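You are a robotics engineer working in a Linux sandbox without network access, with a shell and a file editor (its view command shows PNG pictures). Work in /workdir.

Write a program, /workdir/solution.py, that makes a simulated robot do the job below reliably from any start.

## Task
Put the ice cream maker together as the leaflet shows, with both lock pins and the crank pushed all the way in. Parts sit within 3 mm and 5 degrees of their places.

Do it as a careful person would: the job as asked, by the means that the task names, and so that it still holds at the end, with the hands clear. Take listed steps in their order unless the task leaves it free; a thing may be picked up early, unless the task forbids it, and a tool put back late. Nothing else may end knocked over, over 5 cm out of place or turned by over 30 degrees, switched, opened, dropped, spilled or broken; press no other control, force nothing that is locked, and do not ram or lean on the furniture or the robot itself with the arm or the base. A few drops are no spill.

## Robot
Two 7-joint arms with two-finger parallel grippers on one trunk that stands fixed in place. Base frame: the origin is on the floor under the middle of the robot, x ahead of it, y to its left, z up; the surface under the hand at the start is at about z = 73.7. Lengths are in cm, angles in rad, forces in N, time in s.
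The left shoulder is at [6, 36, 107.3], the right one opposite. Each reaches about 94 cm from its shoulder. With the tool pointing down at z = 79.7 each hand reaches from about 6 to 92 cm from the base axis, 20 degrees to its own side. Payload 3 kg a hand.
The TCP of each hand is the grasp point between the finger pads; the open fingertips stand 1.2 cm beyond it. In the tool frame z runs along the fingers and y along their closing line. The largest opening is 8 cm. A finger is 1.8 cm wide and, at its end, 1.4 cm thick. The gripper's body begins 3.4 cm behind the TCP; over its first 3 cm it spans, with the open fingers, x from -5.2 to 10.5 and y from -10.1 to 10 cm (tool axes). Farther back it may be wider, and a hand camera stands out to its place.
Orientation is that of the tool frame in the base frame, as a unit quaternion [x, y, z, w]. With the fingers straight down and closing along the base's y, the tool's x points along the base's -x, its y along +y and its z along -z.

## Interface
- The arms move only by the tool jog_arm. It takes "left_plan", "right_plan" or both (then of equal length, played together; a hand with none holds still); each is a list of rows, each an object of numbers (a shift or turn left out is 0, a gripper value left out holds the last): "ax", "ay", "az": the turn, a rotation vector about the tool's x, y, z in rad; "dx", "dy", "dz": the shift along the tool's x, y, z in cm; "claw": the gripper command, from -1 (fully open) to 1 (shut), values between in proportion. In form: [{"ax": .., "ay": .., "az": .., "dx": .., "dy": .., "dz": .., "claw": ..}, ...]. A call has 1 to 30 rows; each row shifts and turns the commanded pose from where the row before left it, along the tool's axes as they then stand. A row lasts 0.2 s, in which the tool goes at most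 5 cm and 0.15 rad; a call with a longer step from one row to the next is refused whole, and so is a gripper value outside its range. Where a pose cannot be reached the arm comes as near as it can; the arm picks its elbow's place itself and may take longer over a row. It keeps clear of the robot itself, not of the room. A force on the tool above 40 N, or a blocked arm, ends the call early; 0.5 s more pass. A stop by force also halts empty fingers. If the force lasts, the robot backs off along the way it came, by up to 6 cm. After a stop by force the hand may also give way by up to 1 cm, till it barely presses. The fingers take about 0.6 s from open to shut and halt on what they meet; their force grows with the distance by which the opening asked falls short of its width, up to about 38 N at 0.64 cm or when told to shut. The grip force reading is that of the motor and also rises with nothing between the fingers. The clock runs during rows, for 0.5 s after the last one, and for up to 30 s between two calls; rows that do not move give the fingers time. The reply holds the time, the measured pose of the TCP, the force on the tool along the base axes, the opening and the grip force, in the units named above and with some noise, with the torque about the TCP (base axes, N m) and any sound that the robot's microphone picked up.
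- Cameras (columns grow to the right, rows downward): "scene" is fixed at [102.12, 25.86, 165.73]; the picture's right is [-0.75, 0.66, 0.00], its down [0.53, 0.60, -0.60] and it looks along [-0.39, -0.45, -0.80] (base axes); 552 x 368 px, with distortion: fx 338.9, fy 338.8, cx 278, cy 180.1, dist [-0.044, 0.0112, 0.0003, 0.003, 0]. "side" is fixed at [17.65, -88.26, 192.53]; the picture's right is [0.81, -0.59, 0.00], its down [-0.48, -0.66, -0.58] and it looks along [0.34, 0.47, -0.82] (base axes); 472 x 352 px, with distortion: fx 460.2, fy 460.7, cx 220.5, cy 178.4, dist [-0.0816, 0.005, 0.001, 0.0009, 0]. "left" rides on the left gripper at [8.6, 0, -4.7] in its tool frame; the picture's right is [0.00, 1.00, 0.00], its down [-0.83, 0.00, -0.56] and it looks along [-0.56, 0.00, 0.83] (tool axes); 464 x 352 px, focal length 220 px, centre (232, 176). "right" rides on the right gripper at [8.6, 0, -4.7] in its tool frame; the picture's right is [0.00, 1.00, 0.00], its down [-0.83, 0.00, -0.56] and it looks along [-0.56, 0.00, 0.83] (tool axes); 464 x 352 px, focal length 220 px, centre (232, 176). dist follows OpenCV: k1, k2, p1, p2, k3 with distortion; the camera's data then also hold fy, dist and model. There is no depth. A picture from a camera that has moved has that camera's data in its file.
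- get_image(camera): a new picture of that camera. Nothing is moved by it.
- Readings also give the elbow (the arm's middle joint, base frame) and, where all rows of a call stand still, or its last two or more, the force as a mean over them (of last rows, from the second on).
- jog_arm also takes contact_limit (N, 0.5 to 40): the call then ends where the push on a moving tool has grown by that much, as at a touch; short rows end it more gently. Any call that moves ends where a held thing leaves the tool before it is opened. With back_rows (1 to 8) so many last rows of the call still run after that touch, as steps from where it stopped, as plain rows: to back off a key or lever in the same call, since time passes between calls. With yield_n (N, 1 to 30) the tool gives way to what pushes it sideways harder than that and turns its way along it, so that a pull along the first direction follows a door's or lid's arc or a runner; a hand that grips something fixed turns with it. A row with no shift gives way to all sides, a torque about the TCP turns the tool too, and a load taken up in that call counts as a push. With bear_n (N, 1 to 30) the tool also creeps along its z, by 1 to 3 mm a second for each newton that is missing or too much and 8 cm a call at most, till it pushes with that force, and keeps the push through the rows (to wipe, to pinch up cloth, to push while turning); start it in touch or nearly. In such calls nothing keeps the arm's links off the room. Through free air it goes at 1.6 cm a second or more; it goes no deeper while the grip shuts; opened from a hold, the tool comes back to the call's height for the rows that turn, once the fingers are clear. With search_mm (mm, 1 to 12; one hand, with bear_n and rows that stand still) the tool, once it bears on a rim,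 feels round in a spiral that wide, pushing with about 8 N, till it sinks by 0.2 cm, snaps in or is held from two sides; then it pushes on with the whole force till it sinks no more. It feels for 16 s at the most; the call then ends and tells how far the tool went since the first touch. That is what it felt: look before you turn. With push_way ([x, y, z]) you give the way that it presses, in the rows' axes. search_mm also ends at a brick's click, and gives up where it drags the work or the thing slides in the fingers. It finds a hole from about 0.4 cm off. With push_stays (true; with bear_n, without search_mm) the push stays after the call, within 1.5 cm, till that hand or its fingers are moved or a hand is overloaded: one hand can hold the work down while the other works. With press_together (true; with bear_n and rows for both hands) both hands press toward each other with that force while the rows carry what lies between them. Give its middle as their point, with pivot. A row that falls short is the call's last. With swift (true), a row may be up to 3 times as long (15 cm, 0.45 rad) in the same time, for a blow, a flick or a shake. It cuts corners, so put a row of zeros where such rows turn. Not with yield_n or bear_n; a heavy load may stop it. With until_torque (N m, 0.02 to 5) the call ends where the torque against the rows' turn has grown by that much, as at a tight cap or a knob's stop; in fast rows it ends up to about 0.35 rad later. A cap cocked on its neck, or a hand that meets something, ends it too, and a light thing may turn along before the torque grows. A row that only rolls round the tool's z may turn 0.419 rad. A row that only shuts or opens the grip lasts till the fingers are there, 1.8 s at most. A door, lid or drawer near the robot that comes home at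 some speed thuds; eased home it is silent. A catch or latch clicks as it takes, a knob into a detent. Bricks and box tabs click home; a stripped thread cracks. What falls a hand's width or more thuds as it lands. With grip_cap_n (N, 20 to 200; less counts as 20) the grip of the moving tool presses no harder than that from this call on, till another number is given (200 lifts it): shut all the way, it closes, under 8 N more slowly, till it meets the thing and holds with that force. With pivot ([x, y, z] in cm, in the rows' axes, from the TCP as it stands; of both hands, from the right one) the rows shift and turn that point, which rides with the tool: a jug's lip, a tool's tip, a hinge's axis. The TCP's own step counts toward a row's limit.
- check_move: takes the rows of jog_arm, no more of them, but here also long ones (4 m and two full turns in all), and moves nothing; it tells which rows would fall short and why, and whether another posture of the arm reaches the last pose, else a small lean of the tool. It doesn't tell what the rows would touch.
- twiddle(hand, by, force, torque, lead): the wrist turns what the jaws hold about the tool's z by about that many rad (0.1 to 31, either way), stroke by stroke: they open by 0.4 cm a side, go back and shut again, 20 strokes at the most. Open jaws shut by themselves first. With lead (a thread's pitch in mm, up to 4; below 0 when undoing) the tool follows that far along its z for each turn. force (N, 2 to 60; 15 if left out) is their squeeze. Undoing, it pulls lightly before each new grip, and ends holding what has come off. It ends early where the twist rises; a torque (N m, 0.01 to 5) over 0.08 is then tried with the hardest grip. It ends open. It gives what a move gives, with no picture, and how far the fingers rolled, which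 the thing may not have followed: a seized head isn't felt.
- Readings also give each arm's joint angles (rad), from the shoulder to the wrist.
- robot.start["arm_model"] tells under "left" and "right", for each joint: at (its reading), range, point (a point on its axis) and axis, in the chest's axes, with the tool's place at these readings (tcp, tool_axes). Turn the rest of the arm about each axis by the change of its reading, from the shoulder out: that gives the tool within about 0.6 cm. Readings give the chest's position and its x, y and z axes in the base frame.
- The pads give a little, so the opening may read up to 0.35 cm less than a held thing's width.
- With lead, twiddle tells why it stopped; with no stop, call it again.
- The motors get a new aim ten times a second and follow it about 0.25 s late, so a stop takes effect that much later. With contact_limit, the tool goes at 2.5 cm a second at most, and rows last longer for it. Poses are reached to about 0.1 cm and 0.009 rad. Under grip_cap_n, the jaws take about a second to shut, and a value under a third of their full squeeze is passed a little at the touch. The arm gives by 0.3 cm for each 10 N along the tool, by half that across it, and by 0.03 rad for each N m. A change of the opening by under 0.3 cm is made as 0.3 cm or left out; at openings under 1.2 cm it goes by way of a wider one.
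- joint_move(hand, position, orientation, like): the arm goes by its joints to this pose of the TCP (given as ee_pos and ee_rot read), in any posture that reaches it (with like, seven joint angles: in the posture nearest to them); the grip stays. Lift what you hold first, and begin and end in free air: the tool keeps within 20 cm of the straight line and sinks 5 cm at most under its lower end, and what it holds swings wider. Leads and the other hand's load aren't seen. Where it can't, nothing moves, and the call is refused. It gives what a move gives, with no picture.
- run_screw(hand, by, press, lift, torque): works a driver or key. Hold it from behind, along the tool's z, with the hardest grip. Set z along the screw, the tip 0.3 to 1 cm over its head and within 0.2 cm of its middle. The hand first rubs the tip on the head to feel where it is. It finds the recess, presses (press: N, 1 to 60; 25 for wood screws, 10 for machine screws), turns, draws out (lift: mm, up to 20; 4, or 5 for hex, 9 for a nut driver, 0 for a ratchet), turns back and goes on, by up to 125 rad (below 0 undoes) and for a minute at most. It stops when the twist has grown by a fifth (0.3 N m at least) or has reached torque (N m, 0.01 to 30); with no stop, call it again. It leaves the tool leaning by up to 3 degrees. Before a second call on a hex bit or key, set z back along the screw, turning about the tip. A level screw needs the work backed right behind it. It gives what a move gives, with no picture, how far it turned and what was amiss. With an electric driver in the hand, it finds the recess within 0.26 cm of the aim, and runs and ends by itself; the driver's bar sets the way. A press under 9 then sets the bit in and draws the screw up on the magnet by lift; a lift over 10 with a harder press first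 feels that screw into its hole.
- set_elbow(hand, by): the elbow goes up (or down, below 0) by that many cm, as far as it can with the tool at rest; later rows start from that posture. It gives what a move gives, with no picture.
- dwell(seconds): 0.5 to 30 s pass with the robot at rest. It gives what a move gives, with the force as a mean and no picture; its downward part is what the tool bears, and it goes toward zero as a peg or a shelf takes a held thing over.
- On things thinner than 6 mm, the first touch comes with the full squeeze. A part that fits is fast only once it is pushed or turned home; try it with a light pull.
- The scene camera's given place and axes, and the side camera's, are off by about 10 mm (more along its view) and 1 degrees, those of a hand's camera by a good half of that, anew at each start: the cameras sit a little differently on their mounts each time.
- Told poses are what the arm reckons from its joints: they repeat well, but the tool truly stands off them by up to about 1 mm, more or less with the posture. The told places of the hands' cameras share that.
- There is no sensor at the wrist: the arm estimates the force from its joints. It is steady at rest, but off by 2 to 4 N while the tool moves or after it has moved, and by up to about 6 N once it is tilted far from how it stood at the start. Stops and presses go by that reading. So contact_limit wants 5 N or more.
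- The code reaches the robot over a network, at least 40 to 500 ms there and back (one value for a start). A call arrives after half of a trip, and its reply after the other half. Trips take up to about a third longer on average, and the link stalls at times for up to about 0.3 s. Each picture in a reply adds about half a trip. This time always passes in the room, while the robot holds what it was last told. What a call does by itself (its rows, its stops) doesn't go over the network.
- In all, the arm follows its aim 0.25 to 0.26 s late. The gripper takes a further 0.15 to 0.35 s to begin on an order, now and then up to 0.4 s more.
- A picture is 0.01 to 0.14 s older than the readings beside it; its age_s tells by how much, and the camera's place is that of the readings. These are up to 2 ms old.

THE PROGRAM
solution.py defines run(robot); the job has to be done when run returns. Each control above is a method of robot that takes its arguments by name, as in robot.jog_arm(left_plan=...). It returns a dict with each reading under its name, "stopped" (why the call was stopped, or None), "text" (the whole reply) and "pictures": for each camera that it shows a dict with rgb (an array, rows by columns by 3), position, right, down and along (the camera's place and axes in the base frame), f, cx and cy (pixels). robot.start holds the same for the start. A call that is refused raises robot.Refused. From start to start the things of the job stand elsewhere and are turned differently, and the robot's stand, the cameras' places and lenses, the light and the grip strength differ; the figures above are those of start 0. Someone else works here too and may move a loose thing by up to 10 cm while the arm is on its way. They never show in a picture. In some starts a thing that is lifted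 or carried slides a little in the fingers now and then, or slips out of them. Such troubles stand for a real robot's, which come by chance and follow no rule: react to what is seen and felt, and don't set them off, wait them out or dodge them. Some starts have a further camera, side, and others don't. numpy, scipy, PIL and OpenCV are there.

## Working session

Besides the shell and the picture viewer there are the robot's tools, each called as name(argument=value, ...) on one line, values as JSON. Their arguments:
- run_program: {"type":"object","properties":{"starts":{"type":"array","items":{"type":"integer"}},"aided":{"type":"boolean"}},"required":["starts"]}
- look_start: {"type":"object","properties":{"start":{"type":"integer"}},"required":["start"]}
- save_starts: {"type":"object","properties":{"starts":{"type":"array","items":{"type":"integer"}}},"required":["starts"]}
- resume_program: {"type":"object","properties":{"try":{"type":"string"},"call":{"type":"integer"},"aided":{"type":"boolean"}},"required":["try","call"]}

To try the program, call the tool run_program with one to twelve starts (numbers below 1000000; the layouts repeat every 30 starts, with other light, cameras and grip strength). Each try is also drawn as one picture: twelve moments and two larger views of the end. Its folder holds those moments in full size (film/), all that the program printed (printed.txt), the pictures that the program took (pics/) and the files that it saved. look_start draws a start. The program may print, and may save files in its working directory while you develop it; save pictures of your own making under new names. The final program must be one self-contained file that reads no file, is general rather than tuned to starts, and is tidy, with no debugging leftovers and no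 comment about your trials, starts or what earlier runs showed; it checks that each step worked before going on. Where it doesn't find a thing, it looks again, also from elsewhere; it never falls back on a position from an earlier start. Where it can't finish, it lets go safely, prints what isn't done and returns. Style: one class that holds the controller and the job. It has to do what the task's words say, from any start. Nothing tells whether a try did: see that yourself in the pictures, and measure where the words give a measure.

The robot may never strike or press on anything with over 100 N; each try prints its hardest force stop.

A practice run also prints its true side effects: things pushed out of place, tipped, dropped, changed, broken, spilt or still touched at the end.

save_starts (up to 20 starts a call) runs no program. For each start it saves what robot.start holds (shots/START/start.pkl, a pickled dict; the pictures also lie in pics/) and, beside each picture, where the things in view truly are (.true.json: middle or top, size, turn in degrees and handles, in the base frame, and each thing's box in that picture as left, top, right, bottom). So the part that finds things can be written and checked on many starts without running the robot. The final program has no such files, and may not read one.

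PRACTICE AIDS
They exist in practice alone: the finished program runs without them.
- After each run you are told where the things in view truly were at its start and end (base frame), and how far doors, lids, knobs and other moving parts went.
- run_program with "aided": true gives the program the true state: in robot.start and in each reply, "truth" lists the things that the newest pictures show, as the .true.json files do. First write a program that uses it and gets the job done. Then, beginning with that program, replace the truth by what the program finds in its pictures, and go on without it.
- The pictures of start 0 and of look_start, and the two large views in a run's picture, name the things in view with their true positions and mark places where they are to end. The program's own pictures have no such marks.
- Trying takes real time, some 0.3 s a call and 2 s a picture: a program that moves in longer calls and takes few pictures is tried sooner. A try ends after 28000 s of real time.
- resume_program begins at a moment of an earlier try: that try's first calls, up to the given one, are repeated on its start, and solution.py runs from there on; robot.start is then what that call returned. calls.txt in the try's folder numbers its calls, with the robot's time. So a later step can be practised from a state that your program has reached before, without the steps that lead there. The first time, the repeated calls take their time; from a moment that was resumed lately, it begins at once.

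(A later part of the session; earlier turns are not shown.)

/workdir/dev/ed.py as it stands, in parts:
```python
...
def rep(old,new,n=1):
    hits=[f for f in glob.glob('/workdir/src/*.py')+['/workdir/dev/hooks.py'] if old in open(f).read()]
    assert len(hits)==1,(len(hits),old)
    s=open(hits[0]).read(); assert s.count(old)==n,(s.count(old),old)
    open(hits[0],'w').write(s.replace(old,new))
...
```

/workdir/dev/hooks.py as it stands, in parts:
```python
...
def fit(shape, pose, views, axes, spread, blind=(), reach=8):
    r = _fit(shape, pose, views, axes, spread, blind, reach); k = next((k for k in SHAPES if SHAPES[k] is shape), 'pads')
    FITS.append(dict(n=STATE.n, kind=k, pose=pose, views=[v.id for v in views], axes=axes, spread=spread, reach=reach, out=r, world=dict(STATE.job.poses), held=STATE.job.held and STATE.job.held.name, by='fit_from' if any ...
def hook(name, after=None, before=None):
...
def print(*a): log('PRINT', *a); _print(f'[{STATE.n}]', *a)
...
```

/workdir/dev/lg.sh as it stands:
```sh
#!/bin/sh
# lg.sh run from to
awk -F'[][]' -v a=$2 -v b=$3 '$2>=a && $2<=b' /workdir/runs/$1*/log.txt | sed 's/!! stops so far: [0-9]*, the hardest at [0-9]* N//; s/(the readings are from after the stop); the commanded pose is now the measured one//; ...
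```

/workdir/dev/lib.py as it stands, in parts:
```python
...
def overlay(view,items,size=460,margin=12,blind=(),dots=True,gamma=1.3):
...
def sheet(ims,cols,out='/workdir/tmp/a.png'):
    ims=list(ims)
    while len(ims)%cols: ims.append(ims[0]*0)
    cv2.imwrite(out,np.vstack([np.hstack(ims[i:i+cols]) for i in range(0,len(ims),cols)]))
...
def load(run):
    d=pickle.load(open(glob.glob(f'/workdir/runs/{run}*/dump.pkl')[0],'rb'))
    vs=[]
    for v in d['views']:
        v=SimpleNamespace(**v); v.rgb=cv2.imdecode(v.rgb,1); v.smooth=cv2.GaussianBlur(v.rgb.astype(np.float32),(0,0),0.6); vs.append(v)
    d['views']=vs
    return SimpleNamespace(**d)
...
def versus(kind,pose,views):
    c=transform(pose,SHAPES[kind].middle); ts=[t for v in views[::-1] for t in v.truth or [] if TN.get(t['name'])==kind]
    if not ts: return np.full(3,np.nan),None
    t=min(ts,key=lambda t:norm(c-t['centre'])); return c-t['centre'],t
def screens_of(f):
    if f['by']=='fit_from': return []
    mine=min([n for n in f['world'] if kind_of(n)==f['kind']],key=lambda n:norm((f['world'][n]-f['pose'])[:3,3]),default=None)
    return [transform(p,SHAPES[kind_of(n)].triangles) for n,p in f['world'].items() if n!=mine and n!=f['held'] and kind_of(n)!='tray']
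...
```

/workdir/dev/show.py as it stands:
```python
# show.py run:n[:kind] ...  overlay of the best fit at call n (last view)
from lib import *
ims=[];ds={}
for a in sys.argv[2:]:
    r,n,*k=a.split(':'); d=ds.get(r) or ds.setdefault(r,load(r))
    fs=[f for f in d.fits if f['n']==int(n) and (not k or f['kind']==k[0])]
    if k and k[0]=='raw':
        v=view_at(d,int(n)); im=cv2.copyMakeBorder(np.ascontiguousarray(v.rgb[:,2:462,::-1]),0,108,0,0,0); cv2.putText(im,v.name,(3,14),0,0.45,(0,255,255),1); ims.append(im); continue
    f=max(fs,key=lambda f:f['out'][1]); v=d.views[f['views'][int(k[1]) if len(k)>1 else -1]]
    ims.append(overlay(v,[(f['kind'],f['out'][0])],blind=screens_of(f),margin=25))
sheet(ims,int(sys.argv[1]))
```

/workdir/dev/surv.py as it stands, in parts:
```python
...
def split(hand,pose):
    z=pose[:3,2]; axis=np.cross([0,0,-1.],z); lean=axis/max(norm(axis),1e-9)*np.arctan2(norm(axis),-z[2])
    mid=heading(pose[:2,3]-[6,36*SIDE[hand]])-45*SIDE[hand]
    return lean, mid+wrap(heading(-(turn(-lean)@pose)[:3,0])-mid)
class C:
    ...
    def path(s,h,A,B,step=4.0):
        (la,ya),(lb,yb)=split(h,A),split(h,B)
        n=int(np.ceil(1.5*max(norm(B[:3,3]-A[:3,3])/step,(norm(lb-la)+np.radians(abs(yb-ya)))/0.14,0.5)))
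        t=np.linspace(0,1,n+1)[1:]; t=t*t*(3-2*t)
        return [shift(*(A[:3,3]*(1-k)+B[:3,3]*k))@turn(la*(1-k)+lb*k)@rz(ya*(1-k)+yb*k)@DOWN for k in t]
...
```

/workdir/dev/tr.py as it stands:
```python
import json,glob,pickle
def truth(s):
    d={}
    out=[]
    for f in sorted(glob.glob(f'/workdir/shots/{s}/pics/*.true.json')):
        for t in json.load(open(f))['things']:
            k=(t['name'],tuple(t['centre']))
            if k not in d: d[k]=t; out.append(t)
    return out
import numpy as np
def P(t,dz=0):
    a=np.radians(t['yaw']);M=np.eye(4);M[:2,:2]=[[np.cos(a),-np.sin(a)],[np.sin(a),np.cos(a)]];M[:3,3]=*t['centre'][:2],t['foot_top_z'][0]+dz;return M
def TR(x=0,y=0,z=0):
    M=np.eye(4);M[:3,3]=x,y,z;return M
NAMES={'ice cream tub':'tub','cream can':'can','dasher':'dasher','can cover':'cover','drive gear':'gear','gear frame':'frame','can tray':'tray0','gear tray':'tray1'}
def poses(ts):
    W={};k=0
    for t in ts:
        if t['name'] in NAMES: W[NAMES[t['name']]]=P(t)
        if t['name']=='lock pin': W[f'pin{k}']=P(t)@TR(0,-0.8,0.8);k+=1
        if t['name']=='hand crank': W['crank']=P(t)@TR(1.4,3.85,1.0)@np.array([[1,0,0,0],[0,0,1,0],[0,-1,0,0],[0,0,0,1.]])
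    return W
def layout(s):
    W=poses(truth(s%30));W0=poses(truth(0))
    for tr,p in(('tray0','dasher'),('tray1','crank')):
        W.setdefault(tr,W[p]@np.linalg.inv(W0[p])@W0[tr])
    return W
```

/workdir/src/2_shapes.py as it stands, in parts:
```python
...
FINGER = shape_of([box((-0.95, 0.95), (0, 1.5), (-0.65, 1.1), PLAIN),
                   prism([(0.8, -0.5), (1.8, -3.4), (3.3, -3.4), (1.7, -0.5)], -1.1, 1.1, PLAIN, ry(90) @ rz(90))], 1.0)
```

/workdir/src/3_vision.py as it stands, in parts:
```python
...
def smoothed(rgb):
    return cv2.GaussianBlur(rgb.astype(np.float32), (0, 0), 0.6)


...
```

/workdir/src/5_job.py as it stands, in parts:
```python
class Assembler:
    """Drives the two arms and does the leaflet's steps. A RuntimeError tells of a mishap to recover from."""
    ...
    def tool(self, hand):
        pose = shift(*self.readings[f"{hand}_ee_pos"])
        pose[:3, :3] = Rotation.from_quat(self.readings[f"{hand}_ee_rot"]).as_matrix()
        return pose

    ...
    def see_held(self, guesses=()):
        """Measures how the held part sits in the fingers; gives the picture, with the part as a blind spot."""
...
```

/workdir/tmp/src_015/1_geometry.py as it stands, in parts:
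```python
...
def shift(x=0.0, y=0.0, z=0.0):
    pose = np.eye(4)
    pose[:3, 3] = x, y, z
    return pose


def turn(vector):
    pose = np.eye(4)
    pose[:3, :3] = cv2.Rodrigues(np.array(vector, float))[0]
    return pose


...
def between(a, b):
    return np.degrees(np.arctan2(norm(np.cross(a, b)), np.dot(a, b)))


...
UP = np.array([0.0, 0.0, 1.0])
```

```bash
cd /workdir && grep -E "ATTEMPT|SLIDE|INSPECT|PRINT|SETDOWN|HANDOVER|grip " runs/020_start191/log.txt | cut -c1-220; sh dev/lg.sh 020_start191 466 535 230
```

```text
[32] ATTEMPT can t=73.9
[32] SLIDE [77.75 18.34] -144 -> [62.75 13.84] -40 [0.  2.  0.  0.  0.  0.  1.7 0.4 0.4 1.4 1.2 0.4 0.4 1.4 0.  0.4 0.4 0.6 0. ]
[59]   grip can left [-1.92 -3.33 10.1 ] lean [ 0. -0.  0.] roll -1 strain 0.0
[64] PRINT can: the can is no longer where it was
[70] ATTEMPT can t=185.8
[79]   grip can left [-3.33 -1.92 10.1 ] lean [ 0. -0.  0.] roll -31 strain 0.0
[111] INSPECT can True [0.3  0.09 0.55] [0.   0.13 0.3 ]
[111] ATTEMPT dasher t=279.9
[116]   grip dasher left [ 0.  0. 13.] lean [ 0.  0. -0.] roll 6 strain 0.0
[146] INSPECT dasher True [-0.03  0.11  0.46] [-0.06  0.15 -0.03]
[146] ATTEMPT cover t=340.4
[151]   grip cover left [0.   0.   2.76] lean [-5. -9.  0.] roll -2 strain 0.1
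[180] INSPECT cover True [0.15 0.12 1.1 ] [0.09 0.11 0.15]
[180] ATTEMPT gear t=402.6
[185]   grip gear left [0.  0.  1.4] lean [ 1. -2.  0.] roll -21 strain 0.0
[214] INSPECT gear True [0.02 0.1  0.12] [0.07 0.07 0.02]
[214] ATTEMPT frame t=463.0
[220]   grip frame right [0.  0.  4.2] lean [  5. -27.   0.] roll -50 strain 8.2
[233] SETDOWN
[246] ATTEMPT frame t=523.5
[251]   grip frame right [0.  0.  4.2] lean [  5. -27.   0.] roll -49 strain 8.6
[263] SETDOWN
[276] ATTEMPT frame t=579.6
[281]   grip frame right [0.  0.  4.2] lean [  5. -28.   0.] roll -50 strain 9.1
[295] SETDOWN
[308] ATTEMPT frame t=636.8
[313]   grip frame right [0.  0.  4.2] lean [  5. -27.   0.] roll -49 strain 9.6
[324] SETDOWN
[337] ATTEMPT frame t=691.5
[342]   grip frame right [0.  0.  4.2] lean [  6. -27.   0.] roll -48 strain 9.9
[373] INSPECT frame True [0.07 0.1  0.92] [ 0.08 -0.03  0.07]
[373] ATTEMPT pin 1 t=765.5
[378]   grip pin 1 right [ 0.   -1.5   0.62] lean [  4. -10.   0.] roll -52 strain 0.2
[419] INSPECT pin 1 True [-0.05  0.06  0.96] [-0.07  0.05 -0.  ]
[419] ATTEMPT pin 2 t=861.2
[424]   grip pin 2 right [ 0.   -1.5   0.62] lean [  4. -10.   0.] roll -47 strain 0.1
[464] INSPECT pin 2 True [-0.01  0.07  1.41] [0.07 0.01 0.05]
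[464] ATTEMPT crank t=954.7
[469]   grip crank right [ 0.32 -0.49 -1.75] lean [ 3. -9.  0.] roll -42 strain 0.1
[499] PRINT crank: the crank missed its hole
[510] ATTEMPT crank t=1044.0
[530] PRINT crank: the crank missed its hole
[533] PRINT crank: the crank slipped out of the fingers
[544] ATTEMPT crank t=1123.2
[544] SLIDE [68.27  9.33] -68 -> [62.27 10.83] -60 [0.4 0.5 0.4 0.4 0.6 0. ]
[571]   grip crank right None
[572]   grip crank left None
[572] PRINT crank: no hand can get at the crank
[578] ATTEMPT crank t=1201.2
[578] SLIDE [62.9  10.93] -61 -> [61.4  21.43] -50 [0.3 1.2 0.4 0.4 0.6 0. ]
[598] SLIDE [65.57 11.15] -84 -> [62.57 21.65] -50 [0.4 1.5 0.4 0.4 0.6 0. ]
[617] SLIDE [69.09 14.21] -72 -> [61.59 21.71] -50 [0.4 1.2 0.4 0.4 0.6 0. ]
[636] SLIDE [71.09 14.55] -61 -> [62.09 22.05] -50 [0.5 1.4 0.4 0.4 0.6 0. ]
[660]   grip crank right None
[661]   grip crank left None
[661] PRINT crank: no hand can get at the crank
[667] ATTEMPT crank t=1407.1
[667] SLIDE [71.48 16.26] -47 -> [62.48 22.26] -50 [0.5 1.6 0.4 0.4 0.6 0. ]
[687] SLIDE [70.99 15.87] -50 -> [61.99 21.87] -50 [0.4 1.4 0.4 0.4 0.6 0. ]
[706] SLIDE [71.74 14.85] -56 -> [61.24 22.35] -50 [0.5 1.2 0.4 0.4 0.6 0. ]
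[718] PRINT crank: the left arm was stopped: stopped in row 12 (left hand): the held thing left the tool; the commanded pose is now the measured one
[727] PRINT crank: the left arm was stopped: stopped in row 7 (left hand): the held thing left the tool; the commanded pose is now the measured one
[752] PRINT crank: the tub is nowhere to be seen
[752] PRINT Stopped: the crank could not be fitted. Not done: crank
[467] . r locate>look_at>travel>move 13 t 964.5 [ 71.72 -16.92 95.97] F [-3. -1. 1.] w 2.46 0.0 
[468] refit ok crank n=1 v=2 share 0.60 moved 0.19 err [-0.09 0.01 0.06] yaw -0.3 tilt 90.2/0
[469] grip crank right [ 0.32 -0.49 -1.75] lean [ 3. -9. 0.] roll -42 strain 0.1
[470] . r pick>take_hold>set_fingers 1 t 967.5 [ 71.72 -16.91 95.97] F [-3. -1. 1.] w 2.16 0.1 
[471] . r pick>take_hold>travel>move 10 t 970.3 [ 75.48 -16.32 95.96] F [-1. -4. 1.] w 2.16 0.0 
[472] refit ok crank n=1 v=1 share 0.66 moved 0.09 err [-0.02 -0.03 0.06] yaw -0.6 tilt 90.4/0
[473] . r pick>take_hold>move 6 t 972.8 [ 75.79 -16.14 79.12] F [-1. -2. 2.] w 2.16 0.1 
[474] refit ok crank n=1 v=1 share 0.61 moved 0.03 err [-0.04 -0.03 0.06] yaw -0.8 tilt 90.3/0
[475] . r pick>take_hold>settle>move 1 t 974.3 [ 75.67 -16.2 79.13] F [-1. -1. 1.] w 2.16 0.1 
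[476] . r pick>take_hold>feel 14 t 977.9 [ 76.28 -16.04 75.03] F [-1. -1. 4.] w 2.16 0.0 {'cl': 7} 
[477] . r pick>take_hold>set_fingers 1 t 979.3 [ 76.27 -16.05 75.02] F [-1. -2. 4.] w 0.76 36.9 
[478] . r pick>move 5 t 981.1 [ 76.3 -16.04 78.07] F [ 0. -2. 1.] w 0.76 37.0 
[479] . r pick>move 8 t 983.5 [ 76.2 -16. 95.93] F [-1. -3. -1.] w 0.76 37.6 
[480] held crank n=46 v=1 share 0.44 moved 0.08 err [ 0.03 0.05 -0.05] yaw 0.1 tilt 89.3/0 inhand [-1.77 0.35 0.74]
[480] SEAT
[482] . r push_in>brace>park>travel>move 5 t 987.1 [ 71.69 -18.22 96.03] F [-1. -1. -1.] w 0.76 36.9 
[484] . l push_in>brace>set_fingers 1 t 988.4 [ 38.05 42.05 110.99] F [ 4. 1. -4.] w 0.0 28.5 
[485] . l push_in>brace>travel>move 18 t 992.9 [56.63 23.97 91.18] F [ 2. 1. -3.] w 0.0 29.1 
[486] refit ok framed tub n=1 v=1 share 0.47 moved 0.13 err [-0.01 0.04 -0.05] yaw -0.5 tilt 0.0/0
[487] . l push_in>brace>move 3 t 995.0 [56.91 23.67 88.13] F [ 3. 0. -3.] w 0.0 28.2 
[488] . l push_in>brace>settle>move 2 t 996.2 [57.33 22.83 88.16] F [ 3. 1. -2.] w 0.0 28.6 
[489] . l push_in>brace>settle 1 t 997.2 [57.49 22.84 88.17] F [ 2. 1. -2.] w 0.0 28.4 
[490] . r push_in>aim>travel>move 8 t 999.6 [76.25 -5.77 94.59] F [-1. 0. -0.] w 0.76 36.7 
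[491] held crank n=1 v=1 share 0.39 moved 0.20 err [ 0.14 0.18 -0.19] yaw 0.2 tilt 88.3/1 inhand [-1.97 0.34 0.78]
[492] . r push_in>aim>move 3 t 1001.5 [71.34 0.49 94.7 ] F [-1. -2. -0.] w 0.76 37.2 
[493] held crank n=1 v=1 share 0.48 moved 0.09 err [ 0.08 0.05 -0.11] yaw -0.2 tilt 91.3/3 inhand [-1.91 0.31 0.83]
[493] refit ok framed tub n=1 v=2 share 0.55 moved 0.10 err [ 0.09 0.03 -0.06] yaw 0.6 tilt 0.0/0
[494] . r push_in>aim>move 4 t 1004.1 [73.8 -1.93 90.63] F [-2. -3. -1.] w 0.78 36.6 
[495] held crank n=1 v=1 share 0.43 moved 0.15 err [ 0.11 0.12 -0.11] yaw -0.7 tilt 89.3/1 inhand [-1.91 0.34 0.69]
[496] . r push_in>aim>settle>move 1 t 1005.6 [73.66 -1.65 90.59] F [-2. -1. 0.] w 0.76 37.2 
[497] . r push_in>feel 23 t 1010.8 [72.85 -0.66 90.67] F [-0. -2. -0.] w 0.76 37.0 {'cl': 11} Fo [ 2. 0. -3.] [57.46, 22.89, 88.18] !! stopped in row 22 (right hand): the force on the tool changed by as much as was asked; the comm
[498] . r push_in>feel_round 10 t 1017.0 [72.38 -0.33 90.83] F [ 0. -4. -2.] w 0.76 36.7 {'bear_n': 16, 'search_mm': 5, 'push_way': [-0.0013494465711161147, 0.9999689017589164, -0.0077701035397315515]} Fo [ 2. -1. -3.] [57.41, 22.
[499] . r push_in>move 9 t 1019.7 [74.02 -1.94 90.66] F [-3. 5. 2.] w 0.76 36.7 Fo [ 2. -1. -2.] [57.38, 23.02, 88.17] 
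[499] PRINT crank: the crank missed its hole
[500] . l work>recover>move 6 t 1021.8 [57.34 23.01 95.83] F [ 2. -0. -5.] w 0.0 29.0 
[501] . r work>recover>move 4 t 1023.4 [74.02 -2.12 95.88] F [-4. 3. -6.] w 1.32 37.0 
[502] . r locate>look_at>park>travel>move 9 t 1026.0 [ 71.66 -18.27 95.98] F [-2. -0. 1.] w 0.73 37.1 
[503] . l locate>look_at>travel>move 10 t 1028.8 [ 60.79 17.37 101.72] F [ 2. 1. -3.] w 0.0 28.5 
[505] . l locate>look_at>travel>move 13 t 1032.8 [ 59.23 13.5 101.69] F [ 5. 2. -3.] w 0.0 28.7 
[506] refit FAIL framed tub n=1 v=2 share 0.10 moved 0.66 err [-1.87 2.15 -0.05] yaw 10.5 tilt 0.0/0
[506] refit ok framed tub n=6 v=2 share 0.32 moved 0.37 err [ 0.24 0.1 -0.36] yaw 179.8 tilt 0.0/0
[507] . l locate>look_at>travel>move 13 t 1040.2 [64.64 13.94 97.73] F [4. 0. 0.] w 0.0 28.2 
[509] . l locate>look_at>travel>move 13 t 1044.0 [63.73 11.46 97.77] F [ 3. 2. -3.] w 0.0 28.6 
[510] refit ok framed tub n=1 v=2 share 0.47 moved 0.27 err [ 0.12 0.03 -0.14] yaw 0.7 tilt 0.0/0
[510] ATTEMPT crank t=1044.0
[510] SEAT
[511] . l choose_seat>park>travel>move 21 t 1049.9 [ 38.03 42.06 111.03] F [ 4. 0. -2.] w 0.0 28.8 
[514] . l push_in>brace>set_fingers 1 t 1051.6 [ 38.04 42.05 111.03] F [ 4. 0. -2.] w 0.0 28.6 
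[515] . l push_in>brace>travel>move 21 t 1056.6 [61.17 22.92 91.11] F [ 3. -1. -1.] w 0.0 28.3 
[516] refit ok framed tub n=1 v=1 share 0.48 moved 0.08 err [ 0.03 0.03 -0.15] yaw 0.9 tilt 0.0/0
[517] . l push_in>brace>move 3 t 1058.7 [61.22 22.37 88.1 ] F [ 4. 1. -3.] w 0.0 28.6 
[518] . l push_in>brace>settle>move 2 t 1059.9 [61.67 21.45 88.16] F [ 4. -1. -3.] w 0.0 28.5 
[519] . l push_in>brace>settle 1 t 1061.0 [61.65 21.46 88.03] F [ 3. -1. -3.] w 0.0 28.8 
[520] . l push_in>brace>settle 1 t 1062.1 [61.73 21.6 88.13] F [ 4. -1. -4.] w 0.0 29.3 
[521] . r push_in>aim>travel>move 6 t 1064.0 [75.44 -9.87 94.58] F [-1. 1. 0.] w 0.73 36.7 
[522] held crank n=1 v=1 share 0.35 moved 0.27 err [0.19 0.07 0.28] yaw 0.1 tilt 92.7/10 inhand [-1.8 0.31 0.93]
[523] . r push_in>aim>move 3 t 1065.9 [71.8 -2.81 94.5 ] F [-1. -2. 2.] w 0.73 37.2 
[524] held crank n=1 v=1 share 0.36 moved 0.36 err [0.29 0.15 0. ] yaw -1.0 tilt 92.4/8 inhand [-1.86 0.3 1.29]
[524] refit ok framed tub n=1 v=2 share 0.53 moved 0.11 err [ 0.07 0.04 -0.04] yaw 1.0 tilt 0.0/0
[525] . r push_in>aim>move 4 t 1068.5 [73.28 -5.71 91.06] F [ 0. 0. -0.] w 0.76 37.6 
[526] held crank n=1 v=1 share 0.37 moved 0.12 err [0.18 0.1 0.03] yaw -1.2 tilt 90.3/5 inhand [-1.74 0.31 1.28]
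[527] . r push_in>aim>settle>move 1 t 1070.0 [73.22 -5.41 91.01] F [ 1. -1. 0.] w 0.76 37.4 
[528] . r push_in>feel 23 t 1074.5 [72.66 -4.42 91.14] F [ 1. -4. 4.] w 0.76 37.0 {'cl': 11} Fo [ 4. -0. -2.] [61.76, 21.55, 88.11] !! stopped in row 19 (right hand): the force on the tool changed by as much as was asked; the comm
[529] . r push_in>feel_round 10 t 1091.9 [72.92 -3.81 91.22] F [ 2. -10. 2.] w 0.73 37.0 {'bear_n': 16, 'search_mm': 5, 'push_way': [-0.00632849447137179, 0.9999795296817826, 0.000943596908930319]} Fo [ 2. 4. -3.] [61.72, 21.67, 8
[530] . r push_in>move 8 t 1094.3 [73.41 -5.55 90.96] F [-3. 4. 0.] w 0.76 36.8 Fo [ 4. -0. -2.] [61.75, 21.56, 88.08] 
[530] PRINT crank: the crank missed its hole
[531] . l work>recover>move 6 t 1096.3 [61.71 21.58 95.89] F [ 5. -1. -4.] w 0.0 28.8 
[532] . r work>recover>move 5 t 1098.2 [73.49 -5.71 95.97] F [-2. 2. -6.] w 0.97 37.1 
[533] . r locate>look_at>park>travel>move 8 t 1099.5 [73.21 -7.87 96.76] F [-2. -0. 2.] w 0.0 28.4 !! stopped in row 3 (right hand): the held thing left the tool; the commanded pose is now the measured one
[533] PRINT crank: the crank slipped out of the fingers
[534] . l work>recover>move 1 t 1100.6 [61.73 21.57 95.87] F [ 4. -1. -4.] w 0.0 28.6 
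[535] . r work>recover>move 1 t 1101.5 [73.23 -7.9 96.74] F [-2. -0. 2.] w 0.0 28.7 
```

View /workdir/runs/020_start191/film.png

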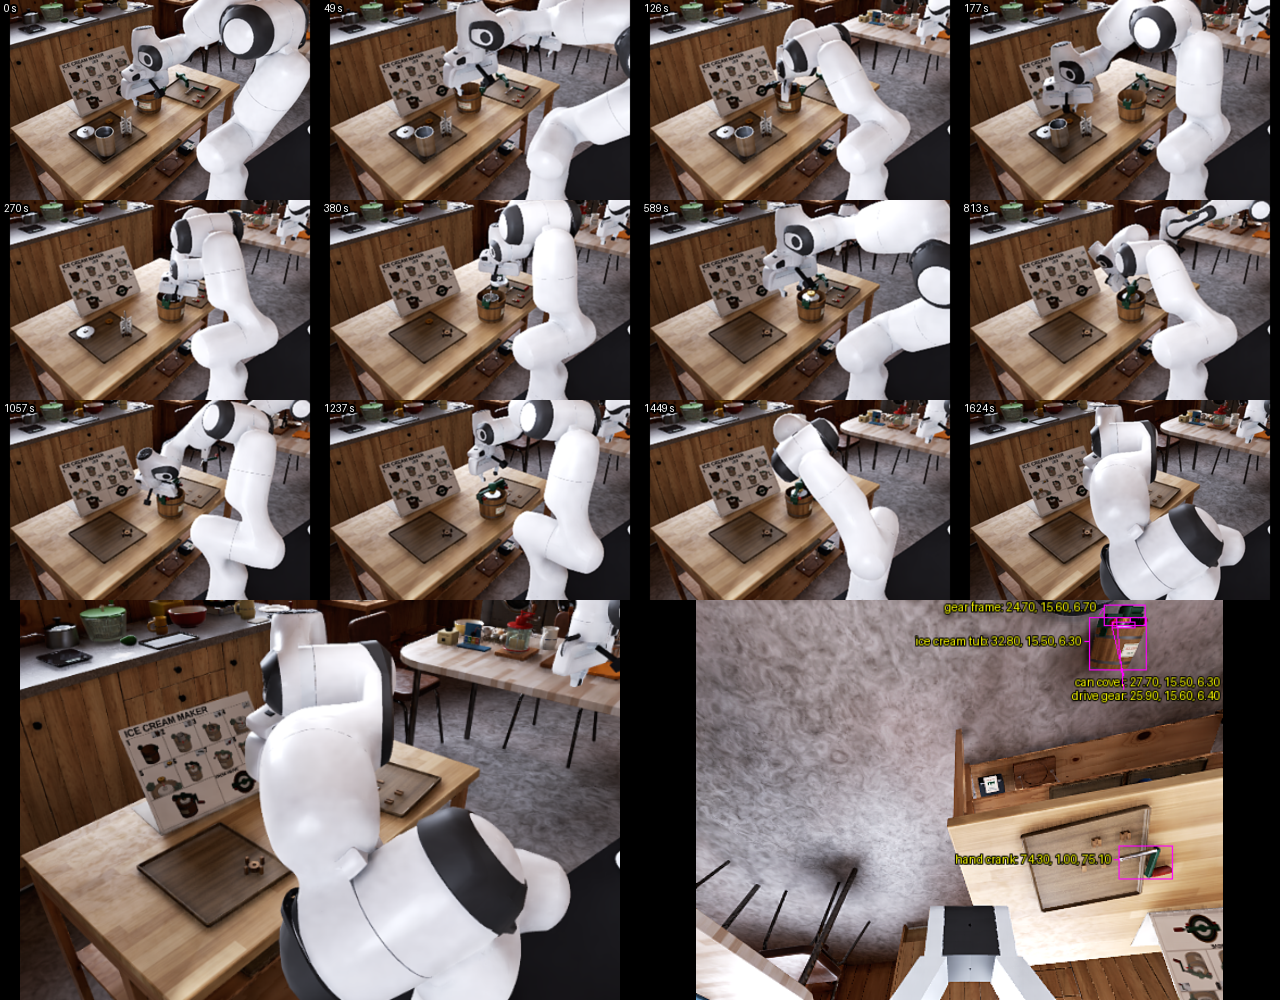

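```bash
cd /workdir && grep -E "^\[(498|529)\] " runs/020_start191/log.txt | sed 's/.*!!//' ; sh dev/lg.sh 020_start191 586 598 170; sh dev/lg.sh 020_start191 714 719 170; echo; sh dev/lg.sh 020_start200 188 222 200
```

```text
 the right tool went since the first touch: [-0.45, 0.33, 0.15] | stopped in row 10 (right hand): it sank and bears again, or is held from two sides; the commanded pose is now the measured one
 the right tool went since the first touch: [0.21, 0.59, 0.09]
[586] . l slide_tub>take_hold>settle>move 1 t 1215.7 [62.85 10.9 94. ] F [ 3. 2. -1.] w 7.02 0.1 
[587] . l arrange_tub>slide_tub>take_hold>feel 14 t 1219.4 [62.78 10.88 89.96] F [ 4. 1. -1.] w 7.02 0.1 {'cl': 7} 
[588] . l arrange_tub>slide_tub>take_hold>set_fingers 1 t 1221.3 [62.81 10.89 89.98] F [ 4. 2. -0.] w 4.13 37.6 
[589] . l arrange_tub>slide_tub 30 t 1228.1 [61.49 21.04 90.58] F [ 3. -5. 10.] w 4.19 36.7 
[590] . l arrange_tub>slide_tub>set_fingers 1 t 1230.7 [61.5 21. 90.6] F [ 3. -1. -2.] w 6.99 0.0 
[591] . l slide_tub>locate>look_at>travel>move 7 t 1232.9 [ 57.71 23.98 101.81] F [ 4. 0. -3.] w 6.99 0.0 
[593] . l slide_tub>locate>look_at>travel>move 14 t 1236.9 [ 56.68 20.05 102.28] F [ 2. 2. -2.] w 6.99 0.0 
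[594] refit FAIL framed tub n=1 v=2 share 0.05 moved 0.13 err [-3.91 9.67 0.52] yaw 31.3 tilt 0.0/0
[594] refit ok framed tub n=6 v=2 share 0.37 moved 0.27 err [ 0.11 -0.02 -0.2 ] yaw -179.8 tilt 0.0/0
[595] . l slide_tub>locate>look_at>travel>move 15 t 1244.6 [63.37 13.46 97.99] F [ 3. 0. -3.] w 6.99 0.0 
[597] . l slide_tub>locate>look_at>travel>move 13 t 1248.5 [62.34 10.93 97.9 ] F [ 4. -1. -3.] w 6.99 0.0 
[598] refit ok framed tub n=1 v=2 share 0.52 moved 0.15 err [ 0.07 0.05 -0.08] yaw 0.4 tilt 0.0/0
[598] SLIDE [65.57 11.15] -84 -> [62.57 21.65] -50 [0.4 1.5 0.4 0.4 0.6 0. ]
[714] . l arrange_tub>slide_tub>take_hold>settle 1 t 1505.3 [71.71 14.94 93.93] F [ 2. -2. -1.] w 7.02 0.1 
[715] . l arrange_tub>slide_tub>take_hold>settle 1 t 1506.5 [71.56 14.92 94.02] F [ 2. -1. -2.] w 7.02 0.2 
[716] . l arrange_tub>slide_tub>take_hold>feel 14 t 1510.1 [71.72 15.09 89.99] F [-0. 1. -3.] w 7.02 0.1 {'cl': 7} 
[717] . l arrange_tub>slide_tub>take_hold>set_fingers 1 t 1512.3 [71.68 15.04 90.01] F [-3. 2. -2.] w 4.13 37.0 
[718] . l arrange_tub>slide_tub 30 t 1515.5 [68.11 17.69 90.02] F [-1. 2. -3.] w 1.57 37.6 !! stopped in row 12 (left hand): the held thing left the tool; the commanded p
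[718] PRINT crank: the left arm was stopped: stopped in row 12 (left hand): the held thing left the tool; the commanded pose is now the measured one
[719] . l work>recover>move 5 t 1517.5 [68.15 17.66 96.01] F [ 3. -1. -19.] w 1.57 37.3 

[189] . l inspect>look_at>travel>move 13 t 381.9 [ 66.24 10.84 101.01] F [-1. 1. -1.] w 5.15 0.1 
[190] refit ok tub n=1 v=2 share 0.40 moved 0.07 err [-0.04 0. -0.15] yaw 0.6 tilt 0.0/0
[190] refit ok gear n=2 v=2 share 0.44 moved 0.11 err [-0.07 0.07 0.02] yaw 55.4 tilt 0.3/0
[190] INSPECT gear True [0.16 0.13 0.3 ] [ 0.06 -0.11 0.16]
[190] ATTEMPT frame t=381.9
[191] . l locate>look_at>park>travel>move 16 t 386.5 [ 38.1 42.12 112.25] F [-1. 1. -0.] w 5.15 0.1 
[192] . r locate>look_at>travel>move 18 t 390.7 [ 77.42 -12.81 98.15] F [ 1. -1. -1.] w 7.99 0.1 
[194] . r locate>look_at>travel>move 14 t 394.3 [ 80.54 -26.38 98.22] F [-1. 1. 0.] w 7.99 0.0 
[195] refit ok frame n=1 v=2 share 0.56 moved 0.15 err [ 0.03 -0.18 -0.02] yaw -0.1 tilt 2.8/2
[196] grip frame right [ 0. -1.4 4.1] lean [ 8. -33. 0.] roll 62 strain 10.4
[197] . r pick>take_hold>set_fingers 1 t 395.7 [ 80.54 -26.38 98.22] F [-1. 1. 0.] w 7.99 0.1 
[198] . r pick>take_hold>travel>move 22 t 400.7 [ 89.46 -17.29 98.56] F [-1. 0. -1.] w 7.99 0.1 
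[199] refit ok frame n=1 v=1 share 0.61 moved 0.06 err [ 0.06 -0.13 -0.04] yaw -0.0 tilt 2.7/2
[200] . r pick>take_hold>move 6 t 402.7 [ 90.06 -17.1 81.93] F [-2. 0. -1.] w 7.99 0.1 
[201] refit ok frame n=1 v=1 share 0.49 moved 0.07 err [ 0.03 -0.13 -0.01] yaw -0.7 tilt 1.9/2
[202] . r pick>take_hold>settle>move 1 t 403.7 [ 90.09 -17.03 81.93] F [ 0. 1. -1.] w 7.99 0.1 
[203] . r pick>take_hold>settle 1 t 404.5 [ 89.97 -17. 81.96] F [-0. 1. -1.] w 7.99 0.1 
[204] . r pick>take_hold>feel 14 t 408.2 [ 91.94 -16.54 78.78] F [-0. 1. -1.] w 7.99 0.1 {'cl': 7} !! stopped in row 14 (right hand): the force on the tool changed by as much as was asked; the command
[205] . r pick>take_hold>move 1 t 409.0 [ 91.9 -16.52 78.88] F [0. 1. 0.] w 7.99 0.1 
[206] . r pick>take_hold>set_fingers 1 t 410.7 [ 91.99 -16.52 79.56] F [-2. 0. 9.] w 4.39 27.9 
[207] . r pick>move 5 t 412.4 [ 91.86 -16.6 81.89] F [-1. 0. -4.] w 4.37 27.7 
[208] . r pick>move 9 t 414.8 [ 91.92 -16.57 100.9 ] F [-0. 1. -4.] w 4.37 27.4 
[209] held frame n=63 v=1 share 0.25 moved 0.35 err [ 0.18 0.81 -0.38] yaw 1.6 tilt 3.0/9 inhand [-1.06 1.74 5.12]
[209] SEAT
[211] . r lower_in>aim>travel>move 19 t 420.7 [ 67.94 12.96 102.18] F [-0. -0. -3.] w 4.37 27.9 
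[212] held frame n=46 v=1 share 0.34 moved 0.42 err [-0.7 0.42 -0.29] yaw -0.7 tilt 2.8/11 inhand [-1.05 1.99 4.87]
[213] . r lower_in>aim>move 3 t 423.0 [66.67 6.65 97.9 ] F [-2. 0. -2.] w 4.37 27.6 
[214] held frame n=1 v=1 share 0.34 moved 0.08 err [-0.67 0.41 -0.34] yaw -0.3 tilt 0.2/11 inhand [-1.03 2.06 4.92]
[214] refit ok tub n=1 v=2 share 0.44 moved 0.14 err [ 0.04 -0.11 -0.13] yaw 0.1 tilt 0.0/0
[215] . r lower_in>aim>move 4 t 425.0 [67.59 9.75 95.39] F [ 0. 1. -2.] w 4.37 27.6 
[216] held frame n=1 v=1 share 0.32 moved 0.27 err [-0.75 0.37 -0.14] yaw -0.4 tilt 1.2/11 inhand [-1.14 1.87 4.77]
[217] . r lower_in>aim>settle>move 1 t 426.0 [67.69 9.82 94.94] F [-1. 0. -2.] w 4.37 27.4 
[218] . r lower_in>settle>move 1 t 426.8 [67.61 9.85 94.97] F [-0. 0. -1.] w 4.37 27.7 
[219] . r lower_in>feel 19 t 428.9 [67.65 9.8 94.36] F [-2. -0. -2.] w 4.37 27.2 {'cl': 9} !! stopped in row 7 (right hand): the force on the tool changed by as much as was asked; the commanded pose n
[220] . r lower_in>feel_round 10 t 446.1 [67.72 10.34 94.34] F [-5. -0. 6.] w 4.37 28.0 {'bear_n': 12, 'search_mm': 5, 'push_way': [-0.1756888927113481, 0.5247205326730258, 0.8329476427538507]} !! the
[220] PRINT frame: the frame does not go in
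[221] . l work>recover>move 1 t 446.9 [ 38.12 42.05 112.24] F [-0. 0. -2.] w 5.15 0.1 
[222] . r work>recover>move 5 t 448.6 [ 67.97 10.29 100.4 ] F [-2. 1. -4.] w 4.37 27.7 
```

```bash
cd /workdir && grep -h "slide_tub 30" runs/01[456]*/log.txt | sed 's/.*F //' | cut -c1-30 | tr '\n' ';' | cut -c1-1200; echo; grep -h -A3 "ROUND from" runs/017_start183/log.txt | sed 's/{.*!!//' | cut -c1-330
```

```text
[4. 2. 5.] w 0.96 34.1   ;[ 5. -0.  2.] w 1.51 27.0   ;[4. 4. 0.] w 1.28 26.3   ;[3. 1. 2.] w 1.02 45.5   ;[-1.  2.  3.] w 0.99 45.2   ;[1. 3. 7.] w 1.48 29.2   ;[ 4. -1. -1.] w 0.96 45.4   ;[-1. -6.  6.] w 1.24 45.0   ;[4. 0. 1.] w 1.01 34.0   ;[ 5. -0.  0.] w 1.2 31.6   ;[ 6. -3.  4.] w 1.16 42.6   ;[ 4. -4.  3.] w 1.27 33.0   ;[ 3. -3.  3.] w 1.22 32.9   ;[3. 2. 5.] w 1.3 37.2   ;[ 4. -2.  6.] w 1.54 28.0   ;[3. 0. 0.] w 1.02 28.1   ;[1. 2. 2.] w 1.17 27.5   ;[-1. -1.  2.] w 4.1 27.6   ;[ 1. -1.  3.] w 4.1 28.2   ;[2. 2. 0.] w 0.99 35.2   ;[ 4. -1.  1.] w 1.0 32.8   ;[ 0.  1. -1.] w 4.08 33.1   ;[ 2. -1.  2.] w 1.06 37.1   ;[ 2. -1.  1.] w 1.2 24.7   ;[ 4. -1.  2.] w 1.1 29.7   ;[6. 4. 3.] w 1.15 30.1   ;[3. 3. 0.] w 4.14 30.0   ;[2. 1. 4.] w 1.04 38.2   ;[ 5. -4.  6.] w 0.99 38.0   ;[3. 0. 6.] w 1.33 36.9   ;[ 2. -3.  5.] w 0.98 28.4   ;[0. 2. 0.] w 1.25 28.0   ;[2. 2. 2.] w 0.96 27.8   ;[ 0. -0.  0.] w 1.01 34.7   ;[ 2.  1. -1.] w 1.0 32.8   ;[ 7. -4.  4.] w 4.12 32.7   ;[ 5. -0.  1.] w 0.98 37.0   ;[ 3. -4.  4.] w 0.94 33.5   ;[-1. -4.  1.] w 0.97 32.9   ;[1. 4. 0.] w 1.21 27.6   ;[-3.  4.  2.] w 1.04 28.2   ;[ 3. -2.  0.] w 0.94 28.7   ;[-0.  2. -0.] w 0.95 27.9   ;

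[232] ROUND from 0.42
[233]    . l lower_in>feel_round 10 t 472.0 [66.17 -6.09 89.81] F [1. 1. 5.] w 3.97 24.2  the left tool went since the first touch: [-0.52, -0.24, -0.21]
[233] ROUND short 0.23
[233]   release short 0.23
--
[352] ROUND from 2.66
[353]    . r push_in>feel_round 10 t 678.9 [ 73.62 -11.97  89.32] F [-0. -3.  2.] w 1.47 28.2  the right tool went since the first touch: [2.34, 3.14, -0.33] | stopped in row 10 (right hand): it sank and bears again, or is held from two sides; the commanded pose is now the measured one
[353] ROUND short -1.28
[354]    . r push_in>push_home>feel 1 t 679.8 [ 73.63 -11.97  89.32] F [-3. -5.  4.] w 1.47 28.0 {'contact_limit': 24} Fo [ 0.  4. -2.] [76.05, -6.0, 89.52] 
--
[423] ROUND from 2.74
[424]    . r push_in>feel_round 10 t 824.9 [59.18 -3.61 89.11] F [-1. -3.  2.] w 1.47 28.0  the right tool went since the first touch: [1.34, 3.49, 0.07] | stopped in row 10 (right hand): it sank and bears again, or is held from two sides; the commanded pose is now the measured one
[424] ROUND short -0.92
[425]    . r push_in>push_home>feel 1 t 825.7 [59.18 -3.61 89.12] F [-2. -5.  3.] w 1.47 27.9 {'contact_limit': 24} Fo [-0.  2. -1.] [63.0, 2.0, 89.59] 
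--
[473] ROUND from 5.10
[474]    . r push_in>feel_round 10 t 916.9 [ 77.83 -15.39  92.71] F [ 1. -1.  0.] w 0.78 27.7  the right tool went since the first touch: [-1.8, 1.33, 0.68] | stopped in row 10 (right hand): it sank and bears again, or is held from two sides; the commanded pose is now the measured one
[474] ROUND short 2.91
[475]    . r push_in>push_home>feel 12 t 919.9 [ 75.99 -14.26  92.96] F [ 10. -10.   1.] w 0.78 28.3 {'contact_limit': 24} Fo [-8.  7. -2.] [58.53, 1.36, 89.44] 
```

```bash
cd /workdir/dev && export OMP_NUM_THREADS=1 && python3 show.py 3 020_start200:201 020_start200:209 020_start200:216:raw 020_start191:495:raw 020_start191:526:raw 020_start191:571
```

```text
(no output)
```

View /workdir/tmp/a.png

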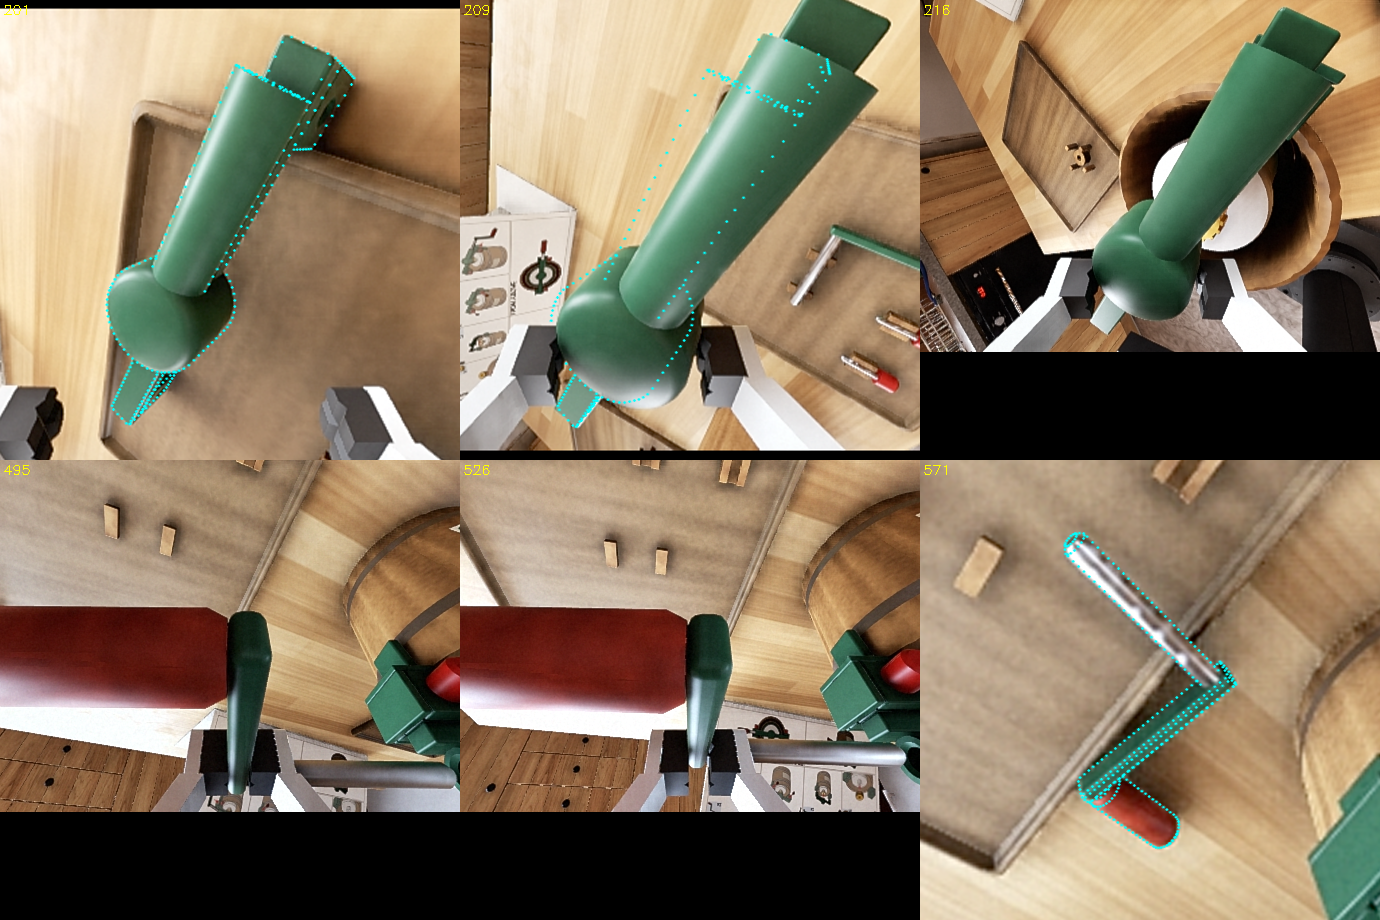

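```bash
cd /workdir && export OMP_NUM_THREADS=1 && cat > dev/heldset.py <<'E'
from lib import *
import re
out=[]
for r in sorted(glob.glob('/workdir/runs/0[12]*/dump.pkl')):
    run=r.split('/')[-2]
    if run[:3]<'015': continue
    d=load(run); L=open(r.replace('dump.pkl','log.txt')).read()
    picks=[int(n) for n in re.findall(r'\[(\d+)\]\s+grip ',L)]
    logged={int(n):np.array(p.split(),float) for n,p in re.findall(r'\[(\d+)\]\s+held .*inhand \[([^\]]*)\]',L)}
    g={}
    for f in d.fits:
        if f['by']=='fit_from': g.setdefault(f['n'],[]).append(f)
    seqs={}
    for n,fs in g.items():
        v=d.views[fs[0]['views'][0]]; v.blind=v.blind[:2*len(FINGER.triangles)]; v.smooth=None
        old=min(fs,key=lambda f:norm((inv(v.tool)@f['out'][0])[:3,3]-logged[n]))['out']
        seqs.setdefault(max(p for p in picks if p<n),[]).append(dict(n=n,kind=fs[0]['kind'],view=v,start=inv(v.tool)@fs[0]['pose'],old=old,run=run))
    out+=list(seqs.values())
pickle.dump(out,open('/workdir/tmp/held.pkl','wb')); print(len(out),sum(map(len,out)))
E
cat > dev/heldtest.py <<'E'
from lib import *
S=pickle.load(open('/workdir/tmp/held.pkl','rb')); kinds=sys.argv[1].split(','); kick=float(sys.argv[2]) if len(sys.argv)>2 else 0
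def tilt(k,p):
    return min(between(p[:3,1],UP),between(-p[:3,1],UP)) if k=='crank' else between(p[:3,2],UP)
rng=np.random.default_rng(1); ims=[]
for k in kinds:
    E=[];bad=[];t=time.time()
    for seq in S:
        if seq[0]['kind']!=k: continue
        j=Assembler.__new__(Assembler); j.held=SimpleNamespace(name=k,hand='left',pose=seq[0]['start'],share=0.6)
        for i,s in enumerate(seq):
            v=SimpleNamespace(**vars(s['view'])); v.smooth=smoothed(v.rgb); j.picture=lambda h:v
            if kick and i==1: j.held.pose=shift(*rng.normal(0,kick*np.array([0.3,0.03,0.4])))@turn(np.radians(rng.normal(0,kick*np.array([1,7,2]))))@j.held.pose
            j.see_held(); p=v.tool@j.held.pose
            e,tt=versus(k,p,[v]); eo,_=versus(k,s['old'][0],[v])
            if tt is None or norm(eo)>4: continue
            E.append([norm(eo),norm(e),abs(tilt(k,s['old'][0])-tt['tilt']),abs(tilt(k,p)-tt['tilt']),s['old'][1],j.held.share])
            if norm(e)>0.45 or E[-1][3]>4 and k!='pin':
                bad.append(f"{s['run'][:3]}/{s['run'][-3:]}:{s['n']} {norm(e):.2f} {E[-1][3]:.0f} s{j.held.share:.2f}")
                v.blind=s['view'].blind; v.name=bad[-1]; ims.append(overlay(v,[(k,p)],size=340))
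    E=np.array(E); print(k,len(E),'med',np.median(E,0),'p95',np.percentile(E[:,:4],95,0),'>.45',(E[:,:2]>0.45).sum(0),f'{time.time()-t:.0f}s',bad[:10],flush=True)
if ims: sheet(ims[::max(1,len(ims)//8)][:8],4)
E
python3 dev/heldset.py; (python3 dev/heldtest.py can,dasher,cover,gear > tmp/p1.txt & python3 dev/heldtest.py frame,pin,crank > tmp/p2.txt; wait); cat tmp/p1.txt tmp/p2.txt
```

```text
64 256
can 40 med [0.08 0.08 0.43 0.43 0.67 0.67] p95 [0.13 0.17 0.83 0.77] >.45 [0 0] 1s []
dasher 40 med [0.1  0.1  0.42 0.42 0.59 0.59] p95 [0.15 0.15 0.74 0.74] >.45 [0 0] 1s []
cover 40 med [0.07 0.08 0.34 0.34 0.56 0.56] p95 [0.12 0.12 0.75 0.78] >.45 [0 0] 2s []
gear 40 med [0.1  0.17 0.35 0.9  0.49 0.46] p95 [ 0.17  0.52  0.94 16.19] >.45 [1 4] 8s ['015/180:185 0.38 8 s0.55', '015/180:188 0.41 8 s0.51', '015/180:190 0.39 9 s0.52', '015/180:192 0.39 9 s0.51', '015/184:164 0.52 17 s0.36', '015/184:167 0.52 17 s0.46', '015/184:169 0.53 16 s0.41', '015/184:171 0.51 15 s0.46']
frame 28 med [0.11 0.11 1.07 1.06 0.56 0.56] p95 [0.21 0.71 2.63 5.31] >.45 [0 4] 2s ['015/185:211 0.76 0 s0.14', '015/185:214 0.77 3 s0.18', '015/185:216 0.62 6 s0.18', '015/185:218 0.49 9 s0.23']
pin 56 med [0.16 0.12 4.15 1.24 0.41 0.4 ] p95 [ 0.89  0.19 35.16 35.16] >.45 [20  0] 3s []
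crank 12 med [0.23 0.16 0.78 0.64 0.48 0.51] p95 [0.4  0.41 1.85 1.41] >.45 [0 1] 2s ['015/189:396 0.47 1 s0.42']
```

```bash
cd /workdir && export OMP_NUM_THREADS=1 && sed -i "s/if f\['by'\]=='fit_from': g.setdefault/if f['by']=='fit_from' or (f['held'] and kind_of(f['held'])==f['kind'] and f['n'] in logged): g.setdefault/" dev/heldset.py && python3 - <<'E'
s=open('/workdir/dev/hooks.py').read()
s=s.replace("by='fit_from' if any(sys._getframe(i).f_code.co_name == 'best_fit' for i in (1, 2)) else 'refit'","by='fit_from' if any(f.name == 'see_held' for f in traceback.extract_stack()) else 'refit'")
open('/workdir/dev/hooks.py','w').write(s)
E
python3 dev/heldset.py; (python3 dev/heldtest.py can,dasher,cover,gear > tmp/p1.txt & python3 dev/heldtest.py frame,pin,crank > tmp/p2.txt; wait); cat tmp/p1.txt tmp/p2.txt
```

```text
153 622
can 92 med [0.09 0.09 0.29 0.29 0.67 0.67] p95 [0.19 0.19 0.73 0.68] >.45 [4 4] 3s ['017/197:95 0.83 0 s0.64', '017/197:98 0.86 0 s0.63', '017/197:100 0.84 0 s0.62', '017/197:102 0.88 0 s0.67']
dasher 88 med [0.1  0.1  0.32 0.33 0.59 0.59] p95 [0.2  0.2  0.73 0.74] >.45 [4 4] 3s ['017/197:131 0.87 0 s0.57', '017/197:134 1.00 0 s0.52', '017/197:136 1.00 0 s0.53', '017/197:138 1.04 1 s0.52']
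cover 86 med [0.09 0.09 0.3  0.3  0.56 0.56] p95 [0.16 0.16 0.64 0.64] >.45 [2 2] 4s ['017/197:167 0.73 1 s0.56', '017/197:170 0.87 0 s0.59']
gear 88 med [0.14 0.17 0.57 0.93 0.46 0.45] p95 [ 0.45  0.5  14.65 15.25] >.45 [5 8] 18s ['015/180:185 0.38 8 s0.55', '015/180:188 0.41 8 s0.51', '015/180:190 0.39 9 s0.52', '015/180:192 0.39 9 s0.51', '015/184:164 0.52 17 s0.36', '015/184:167 0.52 17 s0.46', '015/184:169 0.53 16 s0.41', '015/184:171 0.51 15 s0.46', '016/184:170 0.51 15 s0.39', '016/184:173 0.45 15 s0.44']
frame 94 med [0.17 0.2  1.18 1.14 0.5  0.46] p95 [ 0.86  1.15 20.55 15.4 ] >.45 [10 33] 13s ['015/185:211 0.76 0 s0.14', '015/185:214 0.77 3 s0.18', '015/185:216 0.62 6 s0.18', '015/185:218 0.49 9 s0.23', '016/181:226 1.77 4 s0.09', '016/181:229 1.85 20 s0.08', '016/181:231 1.98 21 s0.08', '016/181:233 1.97 21 s0.09', '016/185:210 1.02 14 s0.16', '016/185:213 0.80 14 s0.13']
pin 127 med [0.14 0.13 2.94 1.47 0.4  0.4 ] p95 [ 0.77  0.21 35.4  35.39] >.45 [20  0] 6s []
crank 47 med [0.18 0.17 0.48 0.47 0.46 0.46] p95 [0.38 0.36 4.04 3.98] >.45 [0 1] 8s ['015/189:396 0.47 1 s0.42', '020/191:522 0.35 7 s0.35', '020/191:524 0.33 5 s0.36', '020/191:526 0.18 4 s0.37']
```

```bash
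cd /workdir && export OMP_NUM_THREADS=1 && cat > tmp/m.py <<'E'
import sys,re; sys.path.insert(0,'dev')
from lib import *
S=pickle.load(open('/workdir/tmp/held.pkl','rb')); ims=[]
for seq in S:
    if seq[0]['kind']=='gear' and seq[0]['run'] in ('015_start180','015_start184','016_start186'):
        for s in (seq[0],seq[3]):
            v=s['view']; v.name=s['run'][-3:]+f":{s['n']}"; ims.append(overlay(v,[('gear',v.tool@seq[0]['start'])],size=400))
sheet(ims[::2]+ims[1::2],3)
E
python3 tmp/m.py
```

```text
(no output)
```

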